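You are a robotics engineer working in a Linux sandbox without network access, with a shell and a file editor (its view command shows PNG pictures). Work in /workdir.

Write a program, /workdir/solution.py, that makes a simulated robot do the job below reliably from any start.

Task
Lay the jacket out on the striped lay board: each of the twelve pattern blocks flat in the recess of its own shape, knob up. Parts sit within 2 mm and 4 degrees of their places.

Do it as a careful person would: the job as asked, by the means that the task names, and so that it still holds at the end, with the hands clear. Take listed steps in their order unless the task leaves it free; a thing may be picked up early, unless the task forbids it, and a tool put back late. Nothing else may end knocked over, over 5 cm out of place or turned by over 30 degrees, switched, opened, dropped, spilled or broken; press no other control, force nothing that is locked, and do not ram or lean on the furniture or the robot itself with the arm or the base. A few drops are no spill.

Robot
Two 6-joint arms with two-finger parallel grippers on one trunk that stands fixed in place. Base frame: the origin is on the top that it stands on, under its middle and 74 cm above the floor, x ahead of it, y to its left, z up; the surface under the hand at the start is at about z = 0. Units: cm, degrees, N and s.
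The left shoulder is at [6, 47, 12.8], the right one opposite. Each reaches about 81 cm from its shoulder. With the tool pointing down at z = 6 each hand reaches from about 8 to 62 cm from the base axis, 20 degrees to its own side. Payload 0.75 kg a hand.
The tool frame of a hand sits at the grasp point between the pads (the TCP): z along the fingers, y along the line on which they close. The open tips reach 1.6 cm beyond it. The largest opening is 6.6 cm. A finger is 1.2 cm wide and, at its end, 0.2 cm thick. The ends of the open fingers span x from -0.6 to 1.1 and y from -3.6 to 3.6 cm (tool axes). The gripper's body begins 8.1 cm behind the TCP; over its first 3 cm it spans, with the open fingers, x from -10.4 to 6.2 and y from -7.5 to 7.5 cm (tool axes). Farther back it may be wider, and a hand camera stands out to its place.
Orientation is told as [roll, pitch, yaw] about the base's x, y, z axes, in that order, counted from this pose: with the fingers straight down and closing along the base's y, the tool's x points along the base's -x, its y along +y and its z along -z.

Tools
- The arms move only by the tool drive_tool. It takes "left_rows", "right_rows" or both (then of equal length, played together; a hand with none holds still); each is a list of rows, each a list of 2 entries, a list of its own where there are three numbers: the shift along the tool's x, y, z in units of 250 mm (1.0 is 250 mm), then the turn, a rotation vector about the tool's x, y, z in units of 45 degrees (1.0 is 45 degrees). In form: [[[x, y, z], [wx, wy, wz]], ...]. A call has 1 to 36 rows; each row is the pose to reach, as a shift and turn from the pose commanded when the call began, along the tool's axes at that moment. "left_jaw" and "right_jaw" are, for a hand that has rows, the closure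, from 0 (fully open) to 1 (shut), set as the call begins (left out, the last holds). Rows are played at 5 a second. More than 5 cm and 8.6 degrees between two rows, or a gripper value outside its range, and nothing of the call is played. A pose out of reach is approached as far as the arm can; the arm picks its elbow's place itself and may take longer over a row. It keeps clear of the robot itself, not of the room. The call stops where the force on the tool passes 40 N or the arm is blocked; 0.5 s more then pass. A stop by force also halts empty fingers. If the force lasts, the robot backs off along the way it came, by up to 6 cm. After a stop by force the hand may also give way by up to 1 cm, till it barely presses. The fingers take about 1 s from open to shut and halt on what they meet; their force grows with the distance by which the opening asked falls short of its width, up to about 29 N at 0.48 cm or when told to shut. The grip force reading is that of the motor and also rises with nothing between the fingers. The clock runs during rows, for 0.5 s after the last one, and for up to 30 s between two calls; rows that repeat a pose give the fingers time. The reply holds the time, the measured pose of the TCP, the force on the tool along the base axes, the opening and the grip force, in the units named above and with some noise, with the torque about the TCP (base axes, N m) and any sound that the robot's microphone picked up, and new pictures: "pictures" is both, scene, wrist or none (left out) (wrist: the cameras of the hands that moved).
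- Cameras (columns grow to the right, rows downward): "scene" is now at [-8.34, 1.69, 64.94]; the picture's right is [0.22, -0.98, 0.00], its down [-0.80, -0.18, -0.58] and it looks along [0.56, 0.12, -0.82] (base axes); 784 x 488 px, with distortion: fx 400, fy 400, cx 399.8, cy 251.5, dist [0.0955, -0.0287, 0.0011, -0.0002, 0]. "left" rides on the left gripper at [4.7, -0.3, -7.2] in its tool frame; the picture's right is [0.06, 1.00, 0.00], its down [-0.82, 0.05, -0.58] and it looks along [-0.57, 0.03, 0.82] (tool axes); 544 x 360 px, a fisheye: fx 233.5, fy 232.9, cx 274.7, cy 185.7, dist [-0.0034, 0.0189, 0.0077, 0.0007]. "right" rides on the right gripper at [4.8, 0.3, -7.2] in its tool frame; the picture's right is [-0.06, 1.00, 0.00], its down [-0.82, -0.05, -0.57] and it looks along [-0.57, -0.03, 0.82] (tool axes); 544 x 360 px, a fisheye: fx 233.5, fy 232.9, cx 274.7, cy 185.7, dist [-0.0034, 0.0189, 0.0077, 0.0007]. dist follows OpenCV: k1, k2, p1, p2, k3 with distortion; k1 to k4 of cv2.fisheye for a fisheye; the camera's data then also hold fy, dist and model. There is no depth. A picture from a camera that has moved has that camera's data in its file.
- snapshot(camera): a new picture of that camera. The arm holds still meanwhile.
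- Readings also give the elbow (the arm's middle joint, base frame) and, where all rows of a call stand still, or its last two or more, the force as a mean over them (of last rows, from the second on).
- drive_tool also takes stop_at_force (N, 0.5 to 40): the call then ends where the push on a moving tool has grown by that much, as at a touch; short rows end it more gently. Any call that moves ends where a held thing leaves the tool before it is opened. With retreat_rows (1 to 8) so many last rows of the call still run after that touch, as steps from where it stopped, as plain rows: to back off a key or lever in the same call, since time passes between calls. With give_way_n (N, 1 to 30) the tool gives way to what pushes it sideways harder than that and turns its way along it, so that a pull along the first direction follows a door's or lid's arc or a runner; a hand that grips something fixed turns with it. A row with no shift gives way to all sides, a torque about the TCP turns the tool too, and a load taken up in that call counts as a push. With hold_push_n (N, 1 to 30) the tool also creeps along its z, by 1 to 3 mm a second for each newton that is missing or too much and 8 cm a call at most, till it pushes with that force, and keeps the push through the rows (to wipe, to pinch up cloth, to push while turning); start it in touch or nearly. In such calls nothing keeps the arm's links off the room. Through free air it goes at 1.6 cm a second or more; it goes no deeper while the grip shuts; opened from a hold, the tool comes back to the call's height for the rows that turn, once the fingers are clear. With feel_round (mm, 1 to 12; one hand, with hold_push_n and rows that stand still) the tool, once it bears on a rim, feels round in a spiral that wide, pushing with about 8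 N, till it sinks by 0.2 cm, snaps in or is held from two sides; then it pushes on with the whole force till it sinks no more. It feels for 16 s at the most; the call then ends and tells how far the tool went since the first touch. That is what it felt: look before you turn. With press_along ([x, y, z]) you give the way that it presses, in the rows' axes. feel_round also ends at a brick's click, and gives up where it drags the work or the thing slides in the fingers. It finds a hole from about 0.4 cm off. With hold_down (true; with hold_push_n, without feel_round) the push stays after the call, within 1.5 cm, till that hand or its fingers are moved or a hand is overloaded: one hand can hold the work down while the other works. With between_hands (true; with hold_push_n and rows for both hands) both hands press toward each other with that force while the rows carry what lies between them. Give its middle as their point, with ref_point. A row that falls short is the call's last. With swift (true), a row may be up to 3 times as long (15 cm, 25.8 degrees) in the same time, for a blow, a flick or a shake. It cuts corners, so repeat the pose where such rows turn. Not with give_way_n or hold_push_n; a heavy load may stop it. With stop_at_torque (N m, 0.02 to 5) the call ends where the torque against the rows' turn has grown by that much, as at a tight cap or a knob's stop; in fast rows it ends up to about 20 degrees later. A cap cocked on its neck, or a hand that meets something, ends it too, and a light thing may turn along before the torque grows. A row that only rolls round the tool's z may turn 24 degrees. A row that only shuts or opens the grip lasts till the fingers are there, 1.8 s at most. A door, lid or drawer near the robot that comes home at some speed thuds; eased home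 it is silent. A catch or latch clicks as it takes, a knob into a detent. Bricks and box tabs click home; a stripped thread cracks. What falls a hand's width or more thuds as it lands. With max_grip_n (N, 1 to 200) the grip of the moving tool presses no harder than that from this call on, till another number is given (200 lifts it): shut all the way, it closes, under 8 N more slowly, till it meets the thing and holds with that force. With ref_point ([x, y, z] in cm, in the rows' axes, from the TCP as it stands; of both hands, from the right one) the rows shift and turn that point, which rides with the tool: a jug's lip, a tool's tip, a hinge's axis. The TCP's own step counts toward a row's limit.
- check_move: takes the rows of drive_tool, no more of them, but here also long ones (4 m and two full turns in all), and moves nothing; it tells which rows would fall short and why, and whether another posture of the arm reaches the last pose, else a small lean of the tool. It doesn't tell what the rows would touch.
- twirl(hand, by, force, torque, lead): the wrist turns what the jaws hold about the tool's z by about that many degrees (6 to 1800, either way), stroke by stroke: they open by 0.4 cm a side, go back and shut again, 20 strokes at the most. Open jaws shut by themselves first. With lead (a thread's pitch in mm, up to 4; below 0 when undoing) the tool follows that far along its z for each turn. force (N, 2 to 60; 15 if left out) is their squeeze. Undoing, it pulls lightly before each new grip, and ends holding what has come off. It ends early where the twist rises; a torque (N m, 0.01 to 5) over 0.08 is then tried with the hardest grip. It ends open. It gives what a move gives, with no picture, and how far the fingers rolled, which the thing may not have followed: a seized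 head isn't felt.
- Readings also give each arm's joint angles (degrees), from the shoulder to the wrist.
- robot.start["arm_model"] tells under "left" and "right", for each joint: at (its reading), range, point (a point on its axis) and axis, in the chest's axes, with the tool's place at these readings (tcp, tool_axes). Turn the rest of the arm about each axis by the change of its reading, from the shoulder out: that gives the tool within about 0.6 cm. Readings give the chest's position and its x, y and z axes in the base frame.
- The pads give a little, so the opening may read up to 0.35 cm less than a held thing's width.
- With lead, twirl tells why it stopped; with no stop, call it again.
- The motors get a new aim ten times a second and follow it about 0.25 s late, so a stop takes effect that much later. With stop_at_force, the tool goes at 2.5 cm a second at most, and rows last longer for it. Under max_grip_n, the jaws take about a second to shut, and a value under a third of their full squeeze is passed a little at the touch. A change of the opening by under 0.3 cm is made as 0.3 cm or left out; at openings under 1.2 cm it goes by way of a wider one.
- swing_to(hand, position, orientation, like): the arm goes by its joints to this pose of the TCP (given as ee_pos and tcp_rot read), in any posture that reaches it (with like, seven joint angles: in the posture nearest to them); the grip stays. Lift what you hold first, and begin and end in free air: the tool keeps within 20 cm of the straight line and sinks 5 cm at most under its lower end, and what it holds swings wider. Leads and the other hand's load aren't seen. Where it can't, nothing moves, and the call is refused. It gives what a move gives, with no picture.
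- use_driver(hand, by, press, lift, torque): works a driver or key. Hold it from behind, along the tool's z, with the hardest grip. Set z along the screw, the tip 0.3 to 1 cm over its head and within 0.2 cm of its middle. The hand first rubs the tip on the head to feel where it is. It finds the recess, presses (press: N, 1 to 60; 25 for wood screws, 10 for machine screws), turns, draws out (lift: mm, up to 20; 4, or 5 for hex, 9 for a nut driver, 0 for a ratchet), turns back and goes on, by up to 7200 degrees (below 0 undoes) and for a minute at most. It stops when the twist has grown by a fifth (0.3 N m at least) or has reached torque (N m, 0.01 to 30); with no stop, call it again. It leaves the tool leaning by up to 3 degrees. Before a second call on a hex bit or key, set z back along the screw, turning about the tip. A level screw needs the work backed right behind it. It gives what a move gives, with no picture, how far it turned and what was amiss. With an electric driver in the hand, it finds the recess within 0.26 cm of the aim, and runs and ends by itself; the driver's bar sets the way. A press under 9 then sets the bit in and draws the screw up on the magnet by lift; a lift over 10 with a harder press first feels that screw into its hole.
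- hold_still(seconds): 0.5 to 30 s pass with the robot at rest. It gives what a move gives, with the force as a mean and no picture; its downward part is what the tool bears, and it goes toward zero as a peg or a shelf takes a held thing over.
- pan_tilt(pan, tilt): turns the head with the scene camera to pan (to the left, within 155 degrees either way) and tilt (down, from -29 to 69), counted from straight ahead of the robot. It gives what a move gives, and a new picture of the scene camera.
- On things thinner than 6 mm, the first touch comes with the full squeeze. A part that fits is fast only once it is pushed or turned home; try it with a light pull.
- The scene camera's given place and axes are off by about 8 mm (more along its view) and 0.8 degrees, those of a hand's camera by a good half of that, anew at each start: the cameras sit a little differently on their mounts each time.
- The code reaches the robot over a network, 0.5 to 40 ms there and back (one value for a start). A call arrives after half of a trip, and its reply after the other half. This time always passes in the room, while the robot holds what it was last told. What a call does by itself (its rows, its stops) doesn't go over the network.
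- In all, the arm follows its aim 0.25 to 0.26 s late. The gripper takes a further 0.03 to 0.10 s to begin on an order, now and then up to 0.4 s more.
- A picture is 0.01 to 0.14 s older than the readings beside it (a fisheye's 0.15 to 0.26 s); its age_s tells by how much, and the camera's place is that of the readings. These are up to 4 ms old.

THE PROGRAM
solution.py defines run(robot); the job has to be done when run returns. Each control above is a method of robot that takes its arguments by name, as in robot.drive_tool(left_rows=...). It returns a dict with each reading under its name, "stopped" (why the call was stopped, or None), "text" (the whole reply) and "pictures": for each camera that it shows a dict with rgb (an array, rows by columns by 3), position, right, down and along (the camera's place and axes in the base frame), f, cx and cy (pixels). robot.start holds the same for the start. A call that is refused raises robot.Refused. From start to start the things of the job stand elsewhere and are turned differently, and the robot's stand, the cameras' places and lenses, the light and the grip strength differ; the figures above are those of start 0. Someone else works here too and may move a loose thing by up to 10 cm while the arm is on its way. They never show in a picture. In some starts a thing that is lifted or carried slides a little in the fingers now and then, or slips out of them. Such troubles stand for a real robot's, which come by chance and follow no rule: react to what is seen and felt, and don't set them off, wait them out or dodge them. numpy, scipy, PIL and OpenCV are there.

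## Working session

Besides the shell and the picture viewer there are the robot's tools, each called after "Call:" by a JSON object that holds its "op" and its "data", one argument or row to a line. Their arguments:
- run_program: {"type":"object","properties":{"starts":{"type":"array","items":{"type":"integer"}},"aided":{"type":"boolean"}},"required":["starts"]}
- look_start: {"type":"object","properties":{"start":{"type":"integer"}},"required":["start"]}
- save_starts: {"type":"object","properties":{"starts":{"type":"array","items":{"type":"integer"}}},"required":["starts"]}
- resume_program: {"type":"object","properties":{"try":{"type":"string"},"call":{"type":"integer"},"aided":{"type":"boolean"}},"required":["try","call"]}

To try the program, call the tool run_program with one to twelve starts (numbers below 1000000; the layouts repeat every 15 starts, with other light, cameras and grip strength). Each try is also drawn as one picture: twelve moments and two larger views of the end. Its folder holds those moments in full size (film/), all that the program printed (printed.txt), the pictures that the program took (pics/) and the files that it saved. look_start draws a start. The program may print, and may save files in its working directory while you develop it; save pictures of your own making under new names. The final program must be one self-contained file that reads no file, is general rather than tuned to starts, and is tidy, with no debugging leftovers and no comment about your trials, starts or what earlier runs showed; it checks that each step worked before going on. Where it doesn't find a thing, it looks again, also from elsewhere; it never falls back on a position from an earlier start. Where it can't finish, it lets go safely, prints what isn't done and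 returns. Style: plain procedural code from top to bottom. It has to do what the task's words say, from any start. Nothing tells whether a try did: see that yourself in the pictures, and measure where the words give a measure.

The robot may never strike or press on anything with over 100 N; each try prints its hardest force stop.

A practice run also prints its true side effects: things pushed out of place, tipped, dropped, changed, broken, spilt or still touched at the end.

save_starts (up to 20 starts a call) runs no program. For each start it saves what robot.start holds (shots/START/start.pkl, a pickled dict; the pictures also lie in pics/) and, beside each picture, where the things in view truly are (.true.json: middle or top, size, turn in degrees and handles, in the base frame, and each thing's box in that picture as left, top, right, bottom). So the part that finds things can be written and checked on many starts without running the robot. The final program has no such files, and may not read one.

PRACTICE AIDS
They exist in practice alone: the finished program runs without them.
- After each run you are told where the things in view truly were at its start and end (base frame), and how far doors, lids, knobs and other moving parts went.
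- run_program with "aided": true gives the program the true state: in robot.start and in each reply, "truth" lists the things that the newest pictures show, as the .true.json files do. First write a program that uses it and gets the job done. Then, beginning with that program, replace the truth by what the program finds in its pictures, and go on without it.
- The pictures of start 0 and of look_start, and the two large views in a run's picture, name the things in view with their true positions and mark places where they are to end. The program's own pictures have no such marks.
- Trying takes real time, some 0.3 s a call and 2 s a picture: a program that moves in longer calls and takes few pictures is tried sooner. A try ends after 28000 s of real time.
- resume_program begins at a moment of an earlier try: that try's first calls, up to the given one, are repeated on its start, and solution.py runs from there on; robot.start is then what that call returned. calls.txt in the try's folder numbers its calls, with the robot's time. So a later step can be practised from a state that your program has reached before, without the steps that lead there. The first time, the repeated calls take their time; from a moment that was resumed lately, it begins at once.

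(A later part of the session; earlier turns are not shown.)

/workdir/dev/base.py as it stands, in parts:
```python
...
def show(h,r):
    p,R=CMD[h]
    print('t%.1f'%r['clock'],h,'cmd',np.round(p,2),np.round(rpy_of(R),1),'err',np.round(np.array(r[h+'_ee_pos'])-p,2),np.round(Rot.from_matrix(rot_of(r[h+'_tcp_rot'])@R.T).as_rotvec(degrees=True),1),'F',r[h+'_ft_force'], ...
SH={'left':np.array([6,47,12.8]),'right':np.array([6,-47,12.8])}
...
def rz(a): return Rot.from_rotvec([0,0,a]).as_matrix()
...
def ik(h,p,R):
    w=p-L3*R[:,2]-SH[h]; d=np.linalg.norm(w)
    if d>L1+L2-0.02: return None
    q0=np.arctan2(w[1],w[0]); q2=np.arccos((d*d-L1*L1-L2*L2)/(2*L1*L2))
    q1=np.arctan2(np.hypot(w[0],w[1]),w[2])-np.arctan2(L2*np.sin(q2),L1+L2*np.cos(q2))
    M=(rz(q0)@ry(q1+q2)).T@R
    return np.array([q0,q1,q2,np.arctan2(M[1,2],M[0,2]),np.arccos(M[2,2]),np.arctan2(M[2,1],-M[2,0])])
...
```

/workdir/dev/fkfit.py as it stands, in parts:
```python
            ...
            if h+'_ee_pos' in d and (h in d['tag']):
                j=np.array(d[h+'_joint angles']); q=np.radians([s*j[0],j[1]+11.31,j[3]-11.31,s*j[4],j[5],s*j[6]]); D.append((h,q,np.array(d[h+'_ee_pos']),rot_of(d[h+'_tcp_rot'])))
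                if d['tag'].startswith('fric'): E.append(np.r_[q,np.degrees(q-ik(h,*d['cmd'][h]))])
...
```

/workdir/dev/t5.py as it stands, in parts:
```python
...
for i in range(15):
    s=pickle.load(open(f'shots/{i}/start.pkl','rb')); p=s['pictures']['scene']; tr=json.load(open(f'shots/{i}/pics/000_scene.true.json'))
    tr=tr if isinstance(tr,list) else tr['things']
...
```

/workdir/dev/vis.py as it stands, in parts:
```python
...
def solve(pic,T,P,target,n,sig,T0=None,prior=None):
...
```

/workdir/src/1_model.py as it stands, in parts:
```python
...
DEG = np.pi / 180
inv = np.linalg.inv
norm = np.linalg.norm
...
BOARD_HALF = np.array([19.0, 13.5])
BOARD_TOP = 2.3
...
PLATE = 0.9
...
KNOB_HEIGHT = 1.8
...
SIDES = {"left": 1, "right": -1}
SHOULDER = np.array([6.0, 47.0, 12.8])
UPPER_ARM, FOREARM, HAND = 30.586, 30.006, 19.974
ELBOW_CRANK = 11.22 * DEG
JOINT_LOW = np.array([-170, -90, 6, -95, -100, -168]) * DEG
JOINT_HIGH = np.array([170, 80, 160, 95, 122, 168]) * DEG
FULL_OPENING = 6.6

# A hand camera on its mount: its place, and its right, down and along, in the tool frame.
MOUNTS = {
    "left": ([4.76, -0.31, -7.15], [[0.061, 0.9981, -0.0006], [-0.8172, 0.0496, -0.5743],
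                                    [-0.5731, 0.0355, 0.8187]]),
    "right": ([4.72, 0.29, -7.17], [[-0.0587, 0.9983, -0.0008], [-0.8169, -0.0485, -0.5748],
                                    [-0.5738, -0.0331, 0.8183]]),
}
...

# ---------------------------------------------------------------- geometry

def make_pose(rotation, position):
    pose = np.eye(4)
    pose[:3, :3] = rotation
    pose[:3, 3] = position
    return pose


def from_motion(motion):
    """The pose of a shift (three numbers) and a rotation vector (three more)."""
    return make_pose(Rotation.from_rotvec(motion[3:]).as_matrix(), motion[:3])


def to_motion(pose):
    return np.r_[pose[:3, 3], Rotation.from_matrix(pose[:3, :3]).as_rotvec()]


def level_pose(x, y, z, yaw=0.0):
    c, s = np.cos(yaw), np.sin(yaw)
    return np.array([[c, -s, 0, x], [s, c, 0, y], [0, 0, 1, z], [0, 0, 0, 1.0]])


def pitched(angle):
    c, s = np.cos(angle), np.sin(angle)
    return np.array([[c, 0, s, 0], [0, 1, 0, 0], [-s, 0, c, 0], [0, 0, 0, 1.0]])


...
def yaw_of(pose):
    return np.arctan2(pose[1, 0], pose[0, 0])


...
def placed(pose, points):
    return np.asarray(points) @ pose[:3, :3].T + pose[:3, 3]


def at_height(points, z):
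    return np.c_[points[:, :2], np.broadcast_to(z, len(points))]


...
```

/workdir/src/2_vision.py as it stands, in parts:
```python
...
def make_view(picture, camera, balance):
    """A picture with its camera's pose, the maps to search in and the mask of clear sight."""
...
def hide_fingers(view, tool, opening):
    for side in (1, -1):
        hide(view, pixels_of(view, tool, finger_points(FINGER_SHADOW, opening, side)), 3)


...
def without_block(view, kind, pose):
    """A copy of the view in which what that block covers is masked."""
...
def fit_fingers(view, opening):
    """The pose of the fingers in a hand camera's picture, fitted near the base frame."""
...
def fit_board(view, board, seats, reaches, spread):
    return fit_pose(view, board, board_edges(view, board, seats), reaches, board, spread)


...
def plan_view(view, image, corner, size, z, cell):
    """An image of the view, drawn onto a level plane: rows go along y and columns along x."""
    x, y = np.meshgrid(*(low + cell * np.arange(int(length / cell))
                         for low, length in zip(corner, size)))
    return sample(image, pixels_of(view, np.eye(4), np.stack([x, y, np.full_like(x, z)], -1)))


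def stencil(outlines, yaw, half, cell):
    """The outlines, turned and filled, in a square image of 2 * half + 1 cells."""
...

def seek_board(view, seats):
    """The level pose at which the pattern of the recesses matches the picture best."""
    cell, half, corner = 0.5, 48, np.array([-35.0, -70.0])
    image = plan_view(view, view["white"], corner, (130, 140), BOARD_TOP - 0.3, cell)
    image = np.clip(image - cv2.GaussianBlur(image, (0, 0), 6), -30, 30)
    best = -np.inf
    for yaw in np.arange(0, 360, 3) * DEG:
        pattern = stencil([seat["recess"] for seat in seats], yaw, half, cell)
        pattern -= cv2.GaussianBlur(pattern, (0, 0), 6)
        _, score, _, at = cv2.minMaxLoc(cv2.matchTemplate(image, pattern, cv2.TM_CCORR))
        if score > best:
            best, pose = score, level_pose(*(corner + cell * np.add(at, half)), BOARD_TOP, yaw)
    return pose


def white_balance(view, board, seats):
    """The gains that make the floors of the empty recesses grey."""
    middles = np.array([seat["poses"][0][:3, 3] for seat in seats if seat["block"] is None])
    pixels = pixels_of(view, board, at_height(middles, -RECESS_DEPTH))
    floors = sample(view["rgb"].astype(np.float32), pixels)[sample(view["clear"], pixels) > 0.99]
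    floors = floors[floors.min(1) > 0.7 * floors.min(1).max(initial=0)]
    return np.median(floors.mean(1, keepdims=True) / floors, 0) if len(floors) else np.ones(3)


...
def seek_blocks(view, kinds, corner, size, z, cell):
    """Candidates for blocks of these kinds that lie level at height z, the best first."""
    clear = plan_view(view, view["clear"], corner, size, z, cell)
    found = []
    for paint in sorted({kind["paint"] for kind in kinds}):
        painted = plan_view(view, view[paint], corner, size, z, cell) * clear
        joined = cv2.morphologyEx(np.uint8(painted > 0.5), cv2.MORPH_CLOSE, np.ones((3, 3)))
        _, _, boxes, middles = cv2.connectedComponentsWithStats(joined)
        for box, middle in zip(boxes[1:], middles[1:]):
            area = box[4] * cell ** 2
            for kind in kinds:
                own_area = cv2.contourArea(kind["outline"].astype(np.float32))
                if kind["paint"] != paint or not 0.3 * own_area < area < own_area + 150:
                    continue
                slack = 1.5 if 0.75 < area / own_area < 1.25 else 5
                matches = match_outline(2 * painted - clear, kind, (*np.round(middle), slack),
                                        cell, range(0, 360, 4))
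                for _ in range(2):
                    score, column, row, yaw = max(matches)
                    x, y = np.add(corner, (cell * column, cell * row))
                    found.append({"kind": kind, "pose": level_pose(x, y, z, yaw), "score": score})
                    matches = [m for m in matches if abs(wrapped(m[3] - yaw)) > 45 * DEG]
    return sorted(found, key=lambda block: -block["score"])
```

```bash
cd /workdir && cat dev/fric.py; cat > dev/t6.py <<'E'
import sys,json; sys.path.insert(0,'dev')
from base import *
np.set_printoptions(precision=2,suppress=True,linewidth=220)
rows=[]
for st in (13,4,7):
    L=pickle.load(open(f'runs/005_start{st}/log.pkl','rb'))
    for h in ('left','right'):
        s=-1 if h=='left' else 1; A=[]
        for a,d in zip(L,L[1:]):
            if d['tag']!='fric'+h: continue
            j=np.array(d[h+'_joint angles']); q=np.array([s*j[0],j[1]+11.22,j[3]-11.22,s*j[4],j[5],s*j[6]])
            qc=np.degrees(ik(h,*d['cmd'][h])); qa=np.degrees(ik(h,*a['cmd'][h])); 
            j=np.array(a[h+'_joint angles']); q0=np.array([s*j[0],j[1]+11.22,j[3]-11.22,s*j[4],j[5],s*j[6]])
            A.append((q,qc-q,np.sign(qc-qa)*(np.abs(q-q0)>.15)))
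        q,lead,sg=(np.array([a[k] for a in A]) for k in range(3)); r=np.radians(q)
        s1,s2,s3=np.sin(r[:,1]),np.sin(r[:,1]+r[:,2]),np.sin(r[:,1]+r[:,2]+r[:,4]); one=s1*0+1
        rows.append((s1,s2,s3,lead,sg))
        out=[]
        for k in range(6):
            m=sg[:,k]!=0; X=np.c_[one,sg[:,k]][m]; c=np.linalg.lstsq(X,lead[m,k],rcond=None)[0]; out.append(c)
        print(st,h,np.array(out).T.round(2).tolist())
s1,s2,s3,lead,sg=(np.concatenate([r[k] for r in rows]) for k in range(5)); one=s1*0+1
for k,F in ((0,[one]),(1,[s1,s2,s3,one]),(2,[s2,s3,one]),(3,[one]),(4,[s3,one]),(5,[one])):
    m=sg[:,k]!=0; F=np.array(F).T; X=np.c_[F,F*sg[:,k:k+1]][m]; c=np.linalg.lstsq(X,lead[m,k],rcond=None)[0]; print(k,c,(X@c-lead[m,k]).std())
def mt(r,z):
    for t in range(0,70,2):
        if np.hypot(r-20.87*np.sin(np.radians(t)),z+20.87*np.cos(np.radians(t))-12.8)<60.2: return t
    return 99
seats={1:(-10.871,-9.508),2:(-9.836,-3.291),3:(-10.126,2.882),4:(-9.092,9.223),5:(4.79,-10.298),6:(4.058,-5.459),7:(3.591,-1.542),8:(3.19,1.673),9:(4.328,5.307),10:(5.198,10.03),11:(14.713,3.572),12:(14.835,-3.6)}
for i in range(15):
    tr=json.load(open(f'shots/{i}/pics/000_scene.true.json')); tr=tr if isinstance(tr,list) else tr['things']
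    b=tr[0]; R=rz(np.radians(b['yaw']))[:2,:2]; out=[]
    if len(tr)<13: print(i,'only',len(tr)); continue
    for k in range(1,13):
        s=R@seats[k]+b['centre'][:2]; p=np.array(tr[k]['centre'][:2])
        o=[(mt(np.linalg.norm(p-SH[h][:2]),7),mt(np.linalg.norm(s-SH[h][:2]),8.5)) for h in ('left','right')]
        best=min(o,key=max)
        if max(best)>0: out.append('%d:L%s R%s'%(k,*o))
    print(i,' '.join(out).replace(', ','/'))
E
python3 dev/t6.py
```

```text
import sys,json,warnings; sys.path.insert(0,'/workdir/dev'); warnings.simplefilter('ignore')
from base import *
np.set_printoptions(precision=2,suppress=True,linewidth=220)
for run in ('005_start13','005_start4','005_start7'):
    L=pickle.load(open(f'/workdir/runs/{run}/log.pkl','rb'))
    for h in ('left','right'):
        D=[d for d in L if d['tag']=='fric'+h]; print(run,h)
        for k in range(0,len(D),4):
            E=[];
            for d in D[k:k+4]:
                qc=ik(h,*d['cmd'][h]); q=ik(h,np.array(d[h+'_ee_pos']),rot_of(d[h+'_tcp_rot'])); E.append(np.degrees(q-qc))
            E=np.array(E); a,b=E[:2].mean(0),E[2:].mean(0)
            if run=='005_start13' and h=='left' or k in (8,): print('  q',np.degrees(qc)[[1,2,4]].round(),'centre',(a+b)/2,'half',np.abs(a-b)/2)
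13 left [[0.03, -0.98, -0.65, 0.02, -0.08, 0.04], [0.17, 0.71, 0.4, 0.1, 0.2, 0.23]]
13 right [[0.05, -1.08, -0.57, -0.03, -0.13, 0.09], [0.08, 0.61, 0.37, 0.17, 0.18, 0.28]]
4 left [[-0.03, -1.01, -0.59, 0.05, -0.18, -0.1], [0.17, 0.69, 0.52, 0.12, 0.11, 0.21]]
4 right [[0.06, -1.09, -0.63, 0.08, -0.0, 0.11], [0.24, 0.57, 0.3, 0.17, 0.23, 0.26]]
7 left [[0.06, -0.91, -0.91, 0.05, 0.05, -0.01], [0.17, 0.59, 0.45, 0.14, 0.1, 0.23]]
7 right [[-0.01, -1.12, -0.53, -0.01, -0.08, 0.06], [0.18, 0.62, 0.37, 0.14, 0.14, 0.28]]
0 [0.03 0.17] 0.17104210368961248
1 [-0.94 -0.21 -0.01 -0.37  0.41  0.48  0.07 -0.04] 0.23387347890590277
2 [-2.1  -0.56  1.47 -1.65  0.03  1.99] 0.3883061349776855
3 [0.03 0.14] 0.13977150113976977
4 [ 0.04 -0.08  0.01  0.16] 0.2830106360936426
5 [0.03 0.25] 0.21112710100263915
0 1:L(66/0) R(0/12) 3:L(99/0) R(0/18) 8:L(12/0) R(42/0) 9:L(16/0) R(99/0) 10:L(99/4) R(22/0) 12:L(36/12) R(99/0)
1 1:L(60/0) R(0/30) 2:L(4/0) R(99/14) 3:L(99/0) R(0/2) 4:L(0/10) R(46/0) 7:L(52/0) R(46/0) 11:L(99/0) R(22/0)
2 2:L(14/0) R(99/0) 5:L(0/30) R(99/0) 7:L(24/6) R(34/0) 8:L(64/0) R(54/0) 11:L(99/10) R(40/0) 12:L(0/26) R(99/0)
3 1:L(16/0) R(0/48) 3:L(64/0) R(0/60) 6:L(40/0) R(10/10) 8:L(28/0) R(30/20) 9:L(8/0) R(99/22) 10:L(30/0) R(0/26) 11:L(4/0) R(36/0)
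4 2:L(0/30) R(99/0) 4:L(0/18) R(52/0) 5:L(0/4) R(99/0) 6:L(99/0) R(8/0) 7:L(44/0) R(24/0) 8:L(99/0) R(4/0) 11:L(99/0) R(56/4) 12:L(26/0) R(99/12)
5 5:L(0/16) R(44/0) 8:L(99/20) R(6/0) 9:L(14/26) R(99/0) 12:L(28/48) R(50/0)
6 3:L(99/0) R(24/0) 5:L(0/26) R(56/0) 7:L(99/2) R(30/0) 8:L(40/0) R(42/0) 10:L(99/0) R(0/2) 11:L(99/0) R(0/6) 12:L(12/18) R(46/0)
7 7:L(99/4) R(8/0) 9:L(24/12) R(99/0) 12:L(0/32) R(30/0)
8 5:L(0/24) R(38/0) 7:L(0/2) R(99/0) 8:L(38/0) R(24/0) 10:L(99/0) R(0/6) 11:L(99/6) R(8/6) 12:L(22/22) R(42/0)
9 1:L(24/0) R(0/44) 3:L(62/0) R(0/16) 6:L(99/0) R(0/12) 8:L(54/0) R(42/0) 11:L(60/0) R(18/0)
10 1:L(99/0) R(0/2) 2:L(14/8) R(99/0) 4:L(0/34) R(28/0) 7:L(46/0) R(8/0) 9:L(0/8) R(99/0) 12:L(30/0) R(58/0)
11 2:L(16/0) R(54/0) 4:L(0/8) R(99/0) 5:L(0/20) R(99/0) 7:L(12/24) R(99/0) 9:L(58/34) R(34/0) 10:L(99/42) R(18/0) 11:L(26/64) R(14/0) 12:L(0/54) R(16/0)
12 1:L(99/0) R(0/6) 3:L(99/0) R(0/22) 6:L(99/0) R(4/0) 7:L(36/0) R(50/0) 8:L(99/0) R(14/0) 9:L(0/6) R(99/0) 10:L(99/14) R(0/6) 11:L(99/30) R(4/0) 12:L(0/24) R(99/0)
13 2:L(52/0) R(0/30) 3:L(0/12) R(99/24) 4:L(99/28) R(0/14) 5:L(99/0) R(0/10) 10:L(0/22) R(99/0)
14 1:L(10/0) R(0/48) 3:L(99/0) R(0/58) 6:L(44/0) R(0/10) 10:L(16/0) R(0/24) 11:L(28/0) R(18/0)
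```

```bash
cd /workdir && python3 - <<'E'
import re
s=open('src/2_vision.py').read()
a=s.index('def seek_board'); b=s.index('def white_balance')
s=s[:a]+'''def seek_board(view, seats, corner, size, turns):
    """The level pose at which the floors of the empty recesses match the picture best."""
    cell, half = 0.5, 48
    clear = plan_view(view, view["clear"], corner, size, BOARD_TOP - 0.3, cell)
    image = plan_view(view, view["white"], corner, size, BOARD_TOP - 0.3, cell) * clear
    mean = cv2.GaussianBlur(image, (0, 0), 6) / (cv2.GaussianBlur(clear, (0, 0), 6) + 1e-3)
    image = np.clip(image - mean * clear, -30, 30)
    best = -np.inf
    for yaw in turns:
        pattern = stencil([seat["recess"] for seat in seats], yaw, half, cell)
        pattern -= cv2.GaussianBlur(pattern, (0, 0), 6)
        _, score, _, at = cv2.minMaxLoc(cv2.matchTemplate(image, pattern, cv2.TM_CCORR))
        if score > best:
            best, pose = score, level_pose(*(corner + cell * np.add(at, half)), BOARD_TOP, yaw)
    return pose


'''.replace('the floors of the empty recesses match the picture best','the pattern of the recesses matches the picture best')+s[b:]
s=s.replace('''                slack = 1.5 if 0.75 < area / own_area < 1.25 else 5
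''','''                misfit = abs(np.log(area / own_area))
                slack = 1.5 if misfit < 0.25 else 5
''').replace('''                    found.append({"kind": kind, "pose": level_pose(x, y, z, yaw), "score": score})
''','''                    found.append({"kind": kind, "pose": level_pose(x, y, z, yaw), "score": score,
                                  "rank": score - 0.2 * max(0, misfit - 0.15)})
''').replace('''    return sorted(found, key=lambda block: -block["score"])''','''    return sorted(found, key=lambda block: -block["rank"])


def footprint(block):
    return placed(block["pose"], at_height(block["kind"]["outline"], 0))[:, :2].astype(np.float32)


def overlap(first, second):
    """Whether the knob of one block lies on the other."""
    return any(cv2.pointPolygonTest(footprint(a), tuple(b["pose"][:2, 3]), True) > -0.5
               for a, b in ((first, second), (second, first)))''')
open('src/2_vision.py','w').write(s)
E
cat > src/3_arm.py <<'E'


# ---------------------------------------------------------------- the arms

def shoulder_of(arm):
    return SHOULDER * [1, arm["side"], 1]


def link_poses(arm, joints):
    """The poses of the elbow, the wrist and the tool."""
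    elbow = (level_pose(*shoulder_of(arm), joints[0]) @ pitched(joints[1])
             @ level_pose(0, 0, UPPER_ARM))
    wrist = elbow @ pitched(joints[2]) @ level_pose(0, 0, FOREARM, joints[3])
    return elbow, wrist, wrist @ pitched(joints[4]) @ level_pose(0, 0, HAND, joints[5])


def tool_pose(arm, joints):
    return link_poses(arm, joints)[2]


def solve_joints(arm, tool):
    """The joints for a pose of the tool, with the elbow up; None if it is too far."""
    wrist = tool[:3, 3] - HAND * tool[:3, 2] - shoulder_of(arm)
    bend = (wrist @ wrist - UPPER_ARM ** 2 - FOREARM ** 2) / (2 * UPPER_ARM * FOREARM)
    if abs(bend) >= 1:
        return None
    waist, elbow = np.arctan2(wrist[1], wrist[0]), np.arccos(bend)
    shoulder = (np.arctan2(np.hypot(*wrist[:2]), wrist[2])
                - np.arctan2(FOREARM * np.sin(elbow), UPPER_ARM + FOREARM * bend))
    hand = (level_pose(0, 0, 0, waist) @ pitched(shoulder + elbow)).T @ tool
    return np.array([waist, shoulder, elbow, np.arctan2(hand[1, 2], hand[0, 2]),
                     np.arccos(np.clip(hand[2, 2], -1, 1)), np.arctan2(hand[2, 1], -hand[2, 0])])


def gravity_load(joints):
    """How strongly gravity pulls on each joint, as a share of its usual load."""
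    upper, fore = np.sin(joints[1]), np.sin(joints[1] + joints[2])
    hand = np.sin(joints[1] + joints[2] + joints[4])
    return np.array([0, 0.8 * upper + 0.6 * fore, 0.6 * fore + 0.5 * hand + 0.3, 0, hand, 0])


def reading_error(errors, joints):
    """True less read joint angles: an offset for each joint, and sag under the arm's weight."""
    return errors[:6] + gravity_load(joints) * [0, errors[6], errors[7], 0, errors[8], 0]


def true_tool(arm):
    return tool_pose(arm, arm["joints"] + reading_error(arm["errors"], arm["joints"]))


def joints_for(arm, tool):
    """The readings at which the tool truly has that pose; None if the arm can't take it."""
    joints = solve_joints(arm, tool)
    if joints is None:
        return None
    joints = joints - reading_error(arm["errors"], joints - arm["errors"][:6])
    return joints if np.all((JOINT_LOW < joints) & (joints < JOINT_HIGH)) else None


def note_reply(arm, reply):
    """Reads the joints from a reply, and sharpens them with the finer reading of the TCP."""
    name, sign = arm["name"], -arm["side"]
    told = np.array(reply[name + "_joint angles"]) * DEG
    joints = np.array([sign * told[0], told[1] + ELBOW_CRANK, told[3] - ELBOW_CRANK,
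                       sign * told[4], told[5], sign * told[6]])
    turn = Rotation.from_euler("xyz", reply[name + "_tcp_rot"], degrees=True).as_matrix()
    read = make_pose(turn @ FINGERS_DOWN, reply[name + "_ee_pos"])
    back = inv(tool_pose(arm, joints))
    weight = np.array([70] * 3 + [2000] * 3)
    jacobian = np.array([to_motion(back @ tool_pose(arm, joints + 1e-5 * unit)) / 1e-5 * weight
                         for unit in np.eye(6)]).T
    step = np.linalg.solve(jacobian.T @ jacobian + 2000 ** 2 * np.eye(6),
                           jacobian.T @ (to_motion(back @ read) * weight))
    arm.update(joints=joints + step, opening=reply[name + "_grip_width"], reply=reply)


def make_arm(robot, name):
    place, axes = MOUNTS[name]
    mount = make_pose(Rotation.from_matrix(np.transpose(axes)).as_matrix(), place)
    arm = {"robot": robot, "name": name, "side": SIDES[name], "mount": mount, "aim": None,
           "errors": np.zeros(9), "balance": np.ones(3), "held": None,
           "extra_lead": {1: np.zeros(6), -1: np.zeros(6)}}
    note_reply(arm, robot.start)
    return arm


def swing(arm, aim):
    """Goes through free air to an aim given outright, so that the aim is known again."""
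    tool = tool_pose(arm, aim)
    turn = Rotation.from_matrix(tool[:3, :3] @ FINGERS_DOWN).as_euler("xyz", degrees=True)
    note_reply(arm, arm["robot"].swing_to(hand=arm["name"], position=tool[:3, 3].tolist(),
                                          orientation=turn.tolist()))
    arm["aim"] = np.array(aim)


def drive(arm, aims, opening=None, **options):
    """Plays a list of joint aims, five a second; the jaws are set as the first begins."""
    name = arm["name"]
    if opening is not None:
        options[name + "_jaw"] = 1 - opening / FULL_OPENING
    for first in range(0, len(aims), 36):
        part = aims[first:first + 36]
        back = inv(tool_pose(arm, arm["aim"]))
        rows = [to_motion(back @ tool_pose(arm, aim)) for aim in part]
        rows = [[(row[:3] / 25).tolist(), (row[3:] / (45 * DEG)).tolist()] for row in rows]
        reply = arm["robot"].drive_tool(**{name + "_rows": rows}, **options)
        note_reply(arm, reply)
        arm["aim"] = np.array(part[-1])
        if reply["stopped"] or np.abs(arm["aim"] - arm["joints"]).max() > 7 * DEG:
            arm["aim"] = arm["joints"] + lead(arm, arm["joints"], np.zeros(6))
            raise RuntimeError(f"the {name} arm stopped short: {reply['stopped']}")


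def lead(arm, joints, direction):
    """How far an aim has to lie ahead of joints that go in these directions (1, -1 or 0).

    The joints are soft: they sag under gravity, and friction makes them trail their aim.
    """
    load = gravity_load(joints)
    sag = np.array([0, 1.15, 0.8, 0, 0.1, 0]) * load
    friction = np.array([0.3, 0.35, 0.42, 0.14, 0.16, 0.26]) + [0, 0.3 * abs(load[1]), 0, 0, 0, 0]
    forward, backward = arm["extra_lead"][1], arm["extra_lead"][-1]
    return ((direction * friction - sag) * DEG
            + (forward + backward + direction * (forward - backward)) / 2)


def glide(arm, goal, speed=4.0, opening=None, free=True):
    """Eases the joints to these readings, at no more than speed cm a row.

    In free air, what is left of the error corrects the lead of the joints that moved.
    """
    start = arm["joints"]
    direction = np.sign(goal - start) * (np.abs(goal - start) > JOINT_TOLERANCE)
    path = [tool_pose(arm, start + (goal - start) * part) for part in np.linspace(0, 1, 11)]
    steps = np.array([to_motion(inv(a) @ b) for a, b in zip(path, path[1:])])
    count = 16 * max(norm(steps[:, :3], axis=1).max() / speed,
                     norm(steps[:, 3:], axis=1).max() / (7.5 * DEG))
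    parts = (1 - np.cos(np.linspace(0, np.pi, int(count) + 3)[1:])) / 2
    points = [start + (goal - start) * part for part in parts]
    drive(arm, [point + lead(arm, point, direction) for point in points + [goal]], opening)
    if free:
        miss = np.clip(goal - arm["joints"], -0.5 * DEG, 0.5 * DEG)
        shared = 0.3 * (np.abs(goal - start) > 5 * DEG)
        for sign, extra in arm["extra_lead"].items():
            extra += miss * np.where(direction == sign, 0.8, shared * (direction != 0))


def reach_for(arm, tool):
    joints = joints_for(arm, tool)
    if joints is None:
        raise RuntimeError(f"a pose is out of the {arm['name']} arm's reach")
    return joints


def move_tool(arm, tool, within=None, speed=1.5, opening=None):
    """Moves the tool the short way to a true pose and corrects it till it is within so many cm."""
    goal = reach_for(arm, tool)
    for _ in range(4):
        glide(arm, goal, speed, opening)
        miss = to_motion(inv(tool) @ true_tool(arm))
        if within is None or max(norm(miss[:3]), 8 * norm(miss[3:])) < within:
            break


def set_jaws(arm, opening):
    drive(arm, [arm["aim"]] * 5, opening)


def hand_view(arm):
    """A new picture of the hand camera, placed where that camera truly is."""
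    reply = arm["robot"].snapshot(camera=arm["name"])
    note_reply(arm, reply)
    tool = true_tool(arm)
    view = make_view(reply["pictures"][arm["name"]], tool @ arm["mount"], arm["balance"])
    hide_fingers(view, tool, arm["opening"])
    return view


# ---------------------------------------------------------------- keeping clear

def clearance(job, arm, joints, spare=None):
    """The least room around the hand and what it holds; the spare block is no obstacle."""
    elbow, wrist, tool = link_poses(arm, joints + reading_error(arm["errors"], joints))
    points = placed(tool, HAND_HULL)
    base_radius = np.where(points[:, 2] < 16, 10.2, 7.7)
    if arm["held"]:
        outline = at_height(arm["held"]["kind"]["edge"][0][::8], -PLATE)
        points = np.vstack([points, placed(tool @ arm["held"]["pose"], outline)])
        base_radius = np.r_[base_radius, [8.5] * len(outline)]
    links = np.vstack([np.linspace(elbow[:3, 3], wrist[:3, 3], 8),
                       np.linspace(wrist[:3, 3], tool[:3, 3], 5)[:3]])
    room = [norm(links[:, :2], axis=1) - 8, points[:, 2],
            norm(points[:, :2], axis=1) - np.where(points[:, 2] < 5, 6, 3.5)]
    room += [norm(points[:, :2] - SHOULDER[:2] * [1, side], axis=1) - base_radius
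             for side in (1, -1)]
    on_board = placed(inv(job["board"]), points)
    room.append(np.maximum((np.abs(on_board[:, :2]) - BOARD_HALF).max(1) - 1, on_board[:, 2]))
    knobs = [block["pose"] for block in job["loose"] if block is not spare]
    knobs += [job["board"] @ seat["block"] for seat in job["seats"] if seat["block"] is not None]
    for knob in knobs:
        room.append(np.maximum(norm(points[:, :2] - knob[:2, 3], axis=1) - 2,
                               points[:, 2] - knob[2, 3] - KNOB_HEIGHT))
    return min(part.min() for part in room)


def hanging_joints(arm, waist, radius, height, spin):
    """The joints that hold the tool straight down at that distance from the shoulder."""
    tool = level_pose(*shoulder_of(arm)[:2], height, waist) @ level_pose(radius, 0, 0)
    return np.r_[solve_joints(arm, tool @ pitched(np.pi))[:5], spin]


def travel(job, arm, goal, opening=None):
    """Takes the joints to a far goal by the simplest way that keeps clear of everything."""
    start = arm["joints"]
    routes = [[goal]]
    for radius, height in ((40, 13), (28, 13), (28, 20)):
        middle = (start + goal) / 2
        routes.append([hanging_joints(arm, middle[0], radius, height, middle[5]), goal])
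    for radius, height in ((28, 13), (22, 22)):
        routes.append([hanging_joints(arm, end[0], radius, height, end[5])
                       for end in (start, goal)] + [goal])
    wanted = min(1.3, clearance(job, arm, start), clearance(job, arm, goal)) - 0.2
    rooms = []
    for route in routes:
        rooms.append(min(clearance(job, arm, joints) for a, b in zip([start] + route, route)
                         for joints in np.linspace(a, b, 2 + int(np.abs(b - a).max() / (3 * DEG)))))
        if rooms[-1] >= wanted:
            break
    for joints in routes[np.argmax(rooms)]:
        glide(arm, joints, opening=opening)


def park(job, arm):
    if np.abs(arm["joints"] - PARKED).max() > 5 * DEG:
        travel(job, arm, PARKED)
E
python3 - <<'E'
s=open('/workdir/src/1_model.py').read()
s=s.replace('''JOINT_LOW = np.array([-170, -90, 6, -95, -100, -168]) * DEG
JOINT_HIGH = np.array([170, 80, 160, 95, 122, 168]) * DEG
FULL_OPENING = 6.6
''','''FINGERS_DOWN = np.diag([-1.0, 1.0, -1.0])
FULL_OPENING = 6.6

# Joints: waist, shoulder, elbow, forearm roll, wrist pitch and spin.
JOINT_LOW = np.array([-170, -90, 6, -95, 4, -172]) * DEG
JOINT_HIGH = np.array([170, 80.5, 160, 95, 124, 172]) * DEG
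JOINT_TOLERANCE = np.array([0.04, 0.04, 0.05, 0.05, 0.05, 0.08]) * DEG
PARKED = np.array([0, -13, 93.5, 0, 99.5, 0]) * DEG

# Points on the outside of a hand, in the tool frame.
HAND_HULL = np.array([(x, side * y, z) for side in (1, -1) for x, y, z in (
    (0.35, 2, 1.6), (1.6, 3.5, -2), (3, 3, -4.6), (3, 6, -4.6), (5.9, 0, -6.7), (5.9, 1.8, -6.7),
    (6.2, 2, -8.1), (2.2, 5, -8.1), (2.2, 7.5, -9), (-2.2, 7.5, -9), (-6, 2, -8.1),
    (-10.6, 0.5, -9), (4, 2, -12))])
''')
open('/workdir/src/1_model.py','w').write(s)
E
cat > src/4_setup.py <<'E'


# ---------------------------------------------------------------- finding the board and blocks

def head_view(job, pan, tilt):
    picture = job["robot"].pan_tilt(pan=pan, tilt=tilt)["pictures"]["scene"]
    axes = Rotation.from_matrix(np.transpose([picture[key] for key in ("right", "down", "along")]))
    camera = make_pose(axes.as_matrix(), picture["position"]) @ job["head_error"]
    return make_view(picture, camera, job["balance"])


def levelled(pose, z):
    return level_pose(*pose[:2, 3], z, yaw_of(pose))


def correct_head(job, view, seen):
    """Corrects the head camera's pose so that the board, seen there, lies where it is known to."""
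    camera = job["board"] @ inv(seen) @ view["camera"]
    job["head_error"] = job["head_error"] @ inv(view["camera"]) @ camera
    job["balance"] = white_balance(view, seen, job["seats"])


def find_board(job):
    """Finds the board with the head camera. Gives the view and the board's pose in it."""
    for pan, tilt in HEAD_POSES:
        view = head_view(job, pan, tilt)
        guess = seek_board(view, job["seats"], (-35, -70), (130, 140), np.arange(0, 360, 3) * DEG)
        fit = fit_board(view, guess, job["seats"], (5, 4, 3, 2, 2), [2, 2, 2, 0.03, 0.03, 0.06])
        if fit["share"] > 0.5 and fit["count"] > 300:
            job["board"] = levelled(fit["pose"], BOARD_TOP)
            return view, fit["pose"]
    raise LookupError("the lay board is nowhere to be seen")


def missing_kinds(job):
    """The kinds of block that are neither seated nor known to lie somewhere."""
    kinds = [seat["kind"] for seat in job["seats"] if seat["block"] is None]
    for block in job["loose"]:
        kinds.remove(next(kind for kind in kinds if kind["name"] == block["kind"]["name"]))
    return kinds


def distinct(kinds):
    return list({kind["name"]: kind for kind in kinds}.values())


def over_board(job, pose, margin=0.0):
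    return bool(np.all(np.abs((inv(job["board"]) @ pose)[:2, 3]) < BOARD_HALF + margin))


def loose_candidates(job, view, kinds, corner, size, cell):
    """Blocks in the view that lie on the table or on the board, but not in a recess."""
    for seat in job["seats"]:
        if seat["block"] is not None:
            view = without_block(view, seat["kind"], job["board"] @ seat["block"])
    on_table = seek_blocks(view, kinds, corner, size, PLATE, cell)
    found = [block for block in on_table if not over_board(job, block["pose"], -1)]
    if any(over_board(job, block["pose"], 3) for block in on_table):
        found += [block for block in seek_blocks(view, kinds, corner, size, BOARD_TOP + PLATE, cell)
                  if over_board(job, block["pose"])]
    return sorted(found, key=lambda block: -block["rank"])


def survey(job, view=None):
    """Lists the loose blocks anew, turning the head as long as some are missing."""
    job["loose"] = []
    for least in (0.5, 0.3):
        for pan, tilt in HEAD_POSES:
            if not missing_kinds(job):
                return
            view = view or head_view(job, pan, tilt)
            for block in loose_candidates(job, view, distinct(missing_kinds(job)),
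                                          (-35, -70), (120, 140), 0.25):
                wanted = block["kind"]["name"] in [kind["name"] for kind in missing_kinds(job)]
                near = min(norm(block["pose"][:2, 3] - shoulder_of(arm)[:2]) for arm in job["arms"])
                if (wanted and block["rank"] > least and near < 82
                        and not any(overlap(block, other) for other in job["loose"])):
                    job["loose"].append(block)
                    dbg("survey", pan, tilt, block["kind"]["name"], "%.2f %.2f" % (block["score"], block["rank"]), show(block["pose"]))  # DBG
            view = None


# ---------------------------------------------------------------- calibration

def measure_mount(arm):
    """Finds how the hand camera truly sits, from the open fingers in its picture."""
    view = dict(hand_view(arm), camera=arm["mount"])
    view["clear"] = np.ones_like(view["clear"])
    fit = fit_fingers(view, arm["opening"])
    dbg("mount", arm["name"], fit["count"], "%.2f" % fit["share"], show6(fit["pose"]))  # DBG
    if fit["share"] < 0.5:
        return False
    arm["finger_fit"] = dict(fit, pose=inv(arm["mount"]) @ fit["pose"], mount=arm["mount"])
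    arm["mount"] = inv(arm["finger_fit"]["pose"])
    return True


def weighted_miss(fit, expected, least):
    """How far a fitted pose is from the expected one, in units of the doubt about it."""
    doubt = inv(fit["information"] + 1e-3 * np.eye(6)) + np.diag(np.square(least))
    return np.linalg.solve(np.linalg.cholesky(doubt), to_motion(inv(fit["pose"]) @ expected))


def calibration_misses(values, arms, board):
    """Values: a shift and turn of the board, then for each arm its errors and its mount's."""
    misses = [values[:3] / [1.5, 1.5, 1 * DEG]]
    board = board @ level_pose(values[0], values[1], 0, values[2])
    for arm, own in zip(arms, values[3:].reshape(len(arms), 15)):
        mount = from_motion(own[9:]) @ arm["nominal_mount"]
        misses.append(own / ([2 * DEG] * 6 + [0.7 * DEG] * 3 + [0.5] * 3 + [0.5 * DEG] * 3))
        if "finger_fit" in arm:
            misses.append(weighted_miss(arm["finger_fit"], inv(mount), [0.02] * 3 + [0.2 * DEG] * 3))
        for joints, fit in arm["sights"]:
            camera = tool_pose(arm, joints + reading_error(own[:9], joints)) @ mount
            misses.append(weighted_miss(fit, inv(camera) @ board, [0.04] * 3 + [0.1 * DEG] * 3))
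    return np.concatenate(misses)


def solve_calibration(job, board):
    """Fits the arms' errors, their cameras' mounts and the board's place to all sights of it."""
    result = least_squares(calibration_misses, np.zeros(3 + 15 * len(job["arms"])), loss="soft_l1",
                           f_scale=3, x_scale="jac", args=(job["arms"], board))
    job["board"] = board @ level_pose(*result.x[:2], 0, result.x[2])
    for arm, own in zip(job["arms"], result.x[3:].reshape(-1, 15)):
        arm.update(errors=own[:9], mount=from_motion(own[9:]) @ arm["nominal_mount"])
    dbg("calibration cost %.1f" % result.cost, show(job["board"]), *[a["errors"] / DEG for a in job["arms"]])  # DBG


def sight_board(job, view):
    """Finds the board in a hand camera's view, within some cm and degrees of its known place."""
    board = job["board"]
    guess = seek_board(view, job["seats"], board[:2, 3] - 28, (56, 56),
                       yaw_of(board) + np.arange(-10, 11, 2) * DEG)
    fits = [fit_board(view, start, job["seats"], (16, 12, 9, 7, 5, 4, 3, 2, 2),
                      [2, 2, 1.5] + [4 * DEG] * 3) for start in (guess, board)]
    return max(fits, key=lambda fit: fit["count"])


def calibrate(job, arm, board):
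    """Looks at the board from several postures and fits the arm's errors to what is seen."""
    toward = job["board"][:2, 3] - shoulder_of(arm)[:2]
    waist, middle = np.arctan2(toward[1], toward[0]), min(norm(toward), 50)
    good = 0
    for turn, out, height, spin, roll, pitch in CALIBRATION_POSES:
        joints = hanging_joints(arm, waist + turn * DEG, middle + out, height, spin * DEG)
        joints += np.array([0, 0, 0, roll, pitch, 0]) * DEG
        if clearance(job, arm, joints) < 3:
            continue
        travel(job, arm, joints)
        view = hand_view(arm)
        fit = sight_board(job, view)
        dbg("sight", arm["name"], fit["count"], "%.2f" % fit["share"], show6(inv(job["board"]) @ fit["pose"]))  # DBG
        if fit["share"] < 0.6 or fit["count"] < 200:
            continue
        arm["balance"] = white_balance(view, fit["pose"], job["seats"])
        arm["sights"].append((arm["joints"], dict(fit, pose=inv(view["camera"]) @ fit["pose"])))
        solve_calibration(job, board)
        good += 1
        if good == 4:
            break
    return good >= 2


def set_up(job):
    """Finds the board, calibrates both arms and the head camera by it, and finds the blocks."""
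    for arm in job["arms"]:
        swing(arm, PARKED)
    view, seen = find_board(job)
    board = job["board"]
    for arm in job["arms"]:
        for waist in (0, 25, 50):
            travel(job, arm, PARKED - [arm["side"] * waist * DEG, 0, 0, 0, 0, 0])
            if measure_mount(arm):
                break
        if not calibrate(job, arm, board):
            raise LookupError(f"the {arm['name']} hand's camera doesn't find the board")
        park(job, arm)
    correct_head(job, view, seen)
    survey(job)
E
python3 - <<'E'
s=open('/workdir/src/3_arm.py').read()
s=s.replace('''"mount": mount, "aim": None,
           "errors": np.zeros(9), "balance": np.ones(3), "held": None,
''','''"aim": None, "held": None,
           "mount": mount, "nominal_mount": mount, "errors": np.zeros(9), "sights": [],
           "balance": np.ones(3),
''')
open('/workdir/src/3_arm.py','w').write(s)
s=open('/workdir/src/4_setup.py').read()
s=s.replace(', mount=arm["mount"])\n    arm["mount"] = inv',')\n    arm["mount"] = inv')
open('/workdir/src/4_setup.py','w').write(s)
s=open('/workdir/src/1_model.py').read()
s=s.replace('''

# ---------------------------------------------------------------- geometry''','''
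# ---------------------------------------------------------------- the way of working

# Pan and tilt of the head (degrees) in the order in which they are tried.
HEAD_POSES = [(0, 58), (0, 69), (35, 58), (-35, 58), (80, 65), (-80, 65)]

# Views of the board for calibration: turn of the waist away from the board (degrees),
# reach beyond its middle and height (cm), then spin, forearm roll and wrist pitch (degrees).
CALIBRATION_POSES = [(0, -3, 15, 0, 0, 0), (-8, 6, 11, 75, 8, 0), (8, -14, 12, -75, -10, 0),
                     (5, 6, 12, 0, 0, -18), (-5, -8, 15, 40, 0, 10), (0, 0, 13, -40, 10, 0),
                     (0, -10, 18, 0, 0, -10)]

GRIP_POINT = np.array([0.35, 0, 0.9])   # in the tool frame: the middle of the pads
GRIP_HEIGHT = 1.1                       # of that point over the foot of the knob
LOOK_HEIGHT = 5.5                       # over the grip, for the close look at a block
NEAR_HEIGHT = 2.2                       # over the grip, for the last look
CARRY_Z = 7.2                           # of the top face of a carried block
APPROACH_OPENING = 3.6
RELEASE_OPENING = 2.3


# ---------------------------------------------------------------- geometry''')
open('/workdir/src/1_model.py','w').write(s)
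E
```

```text
(no output)
```

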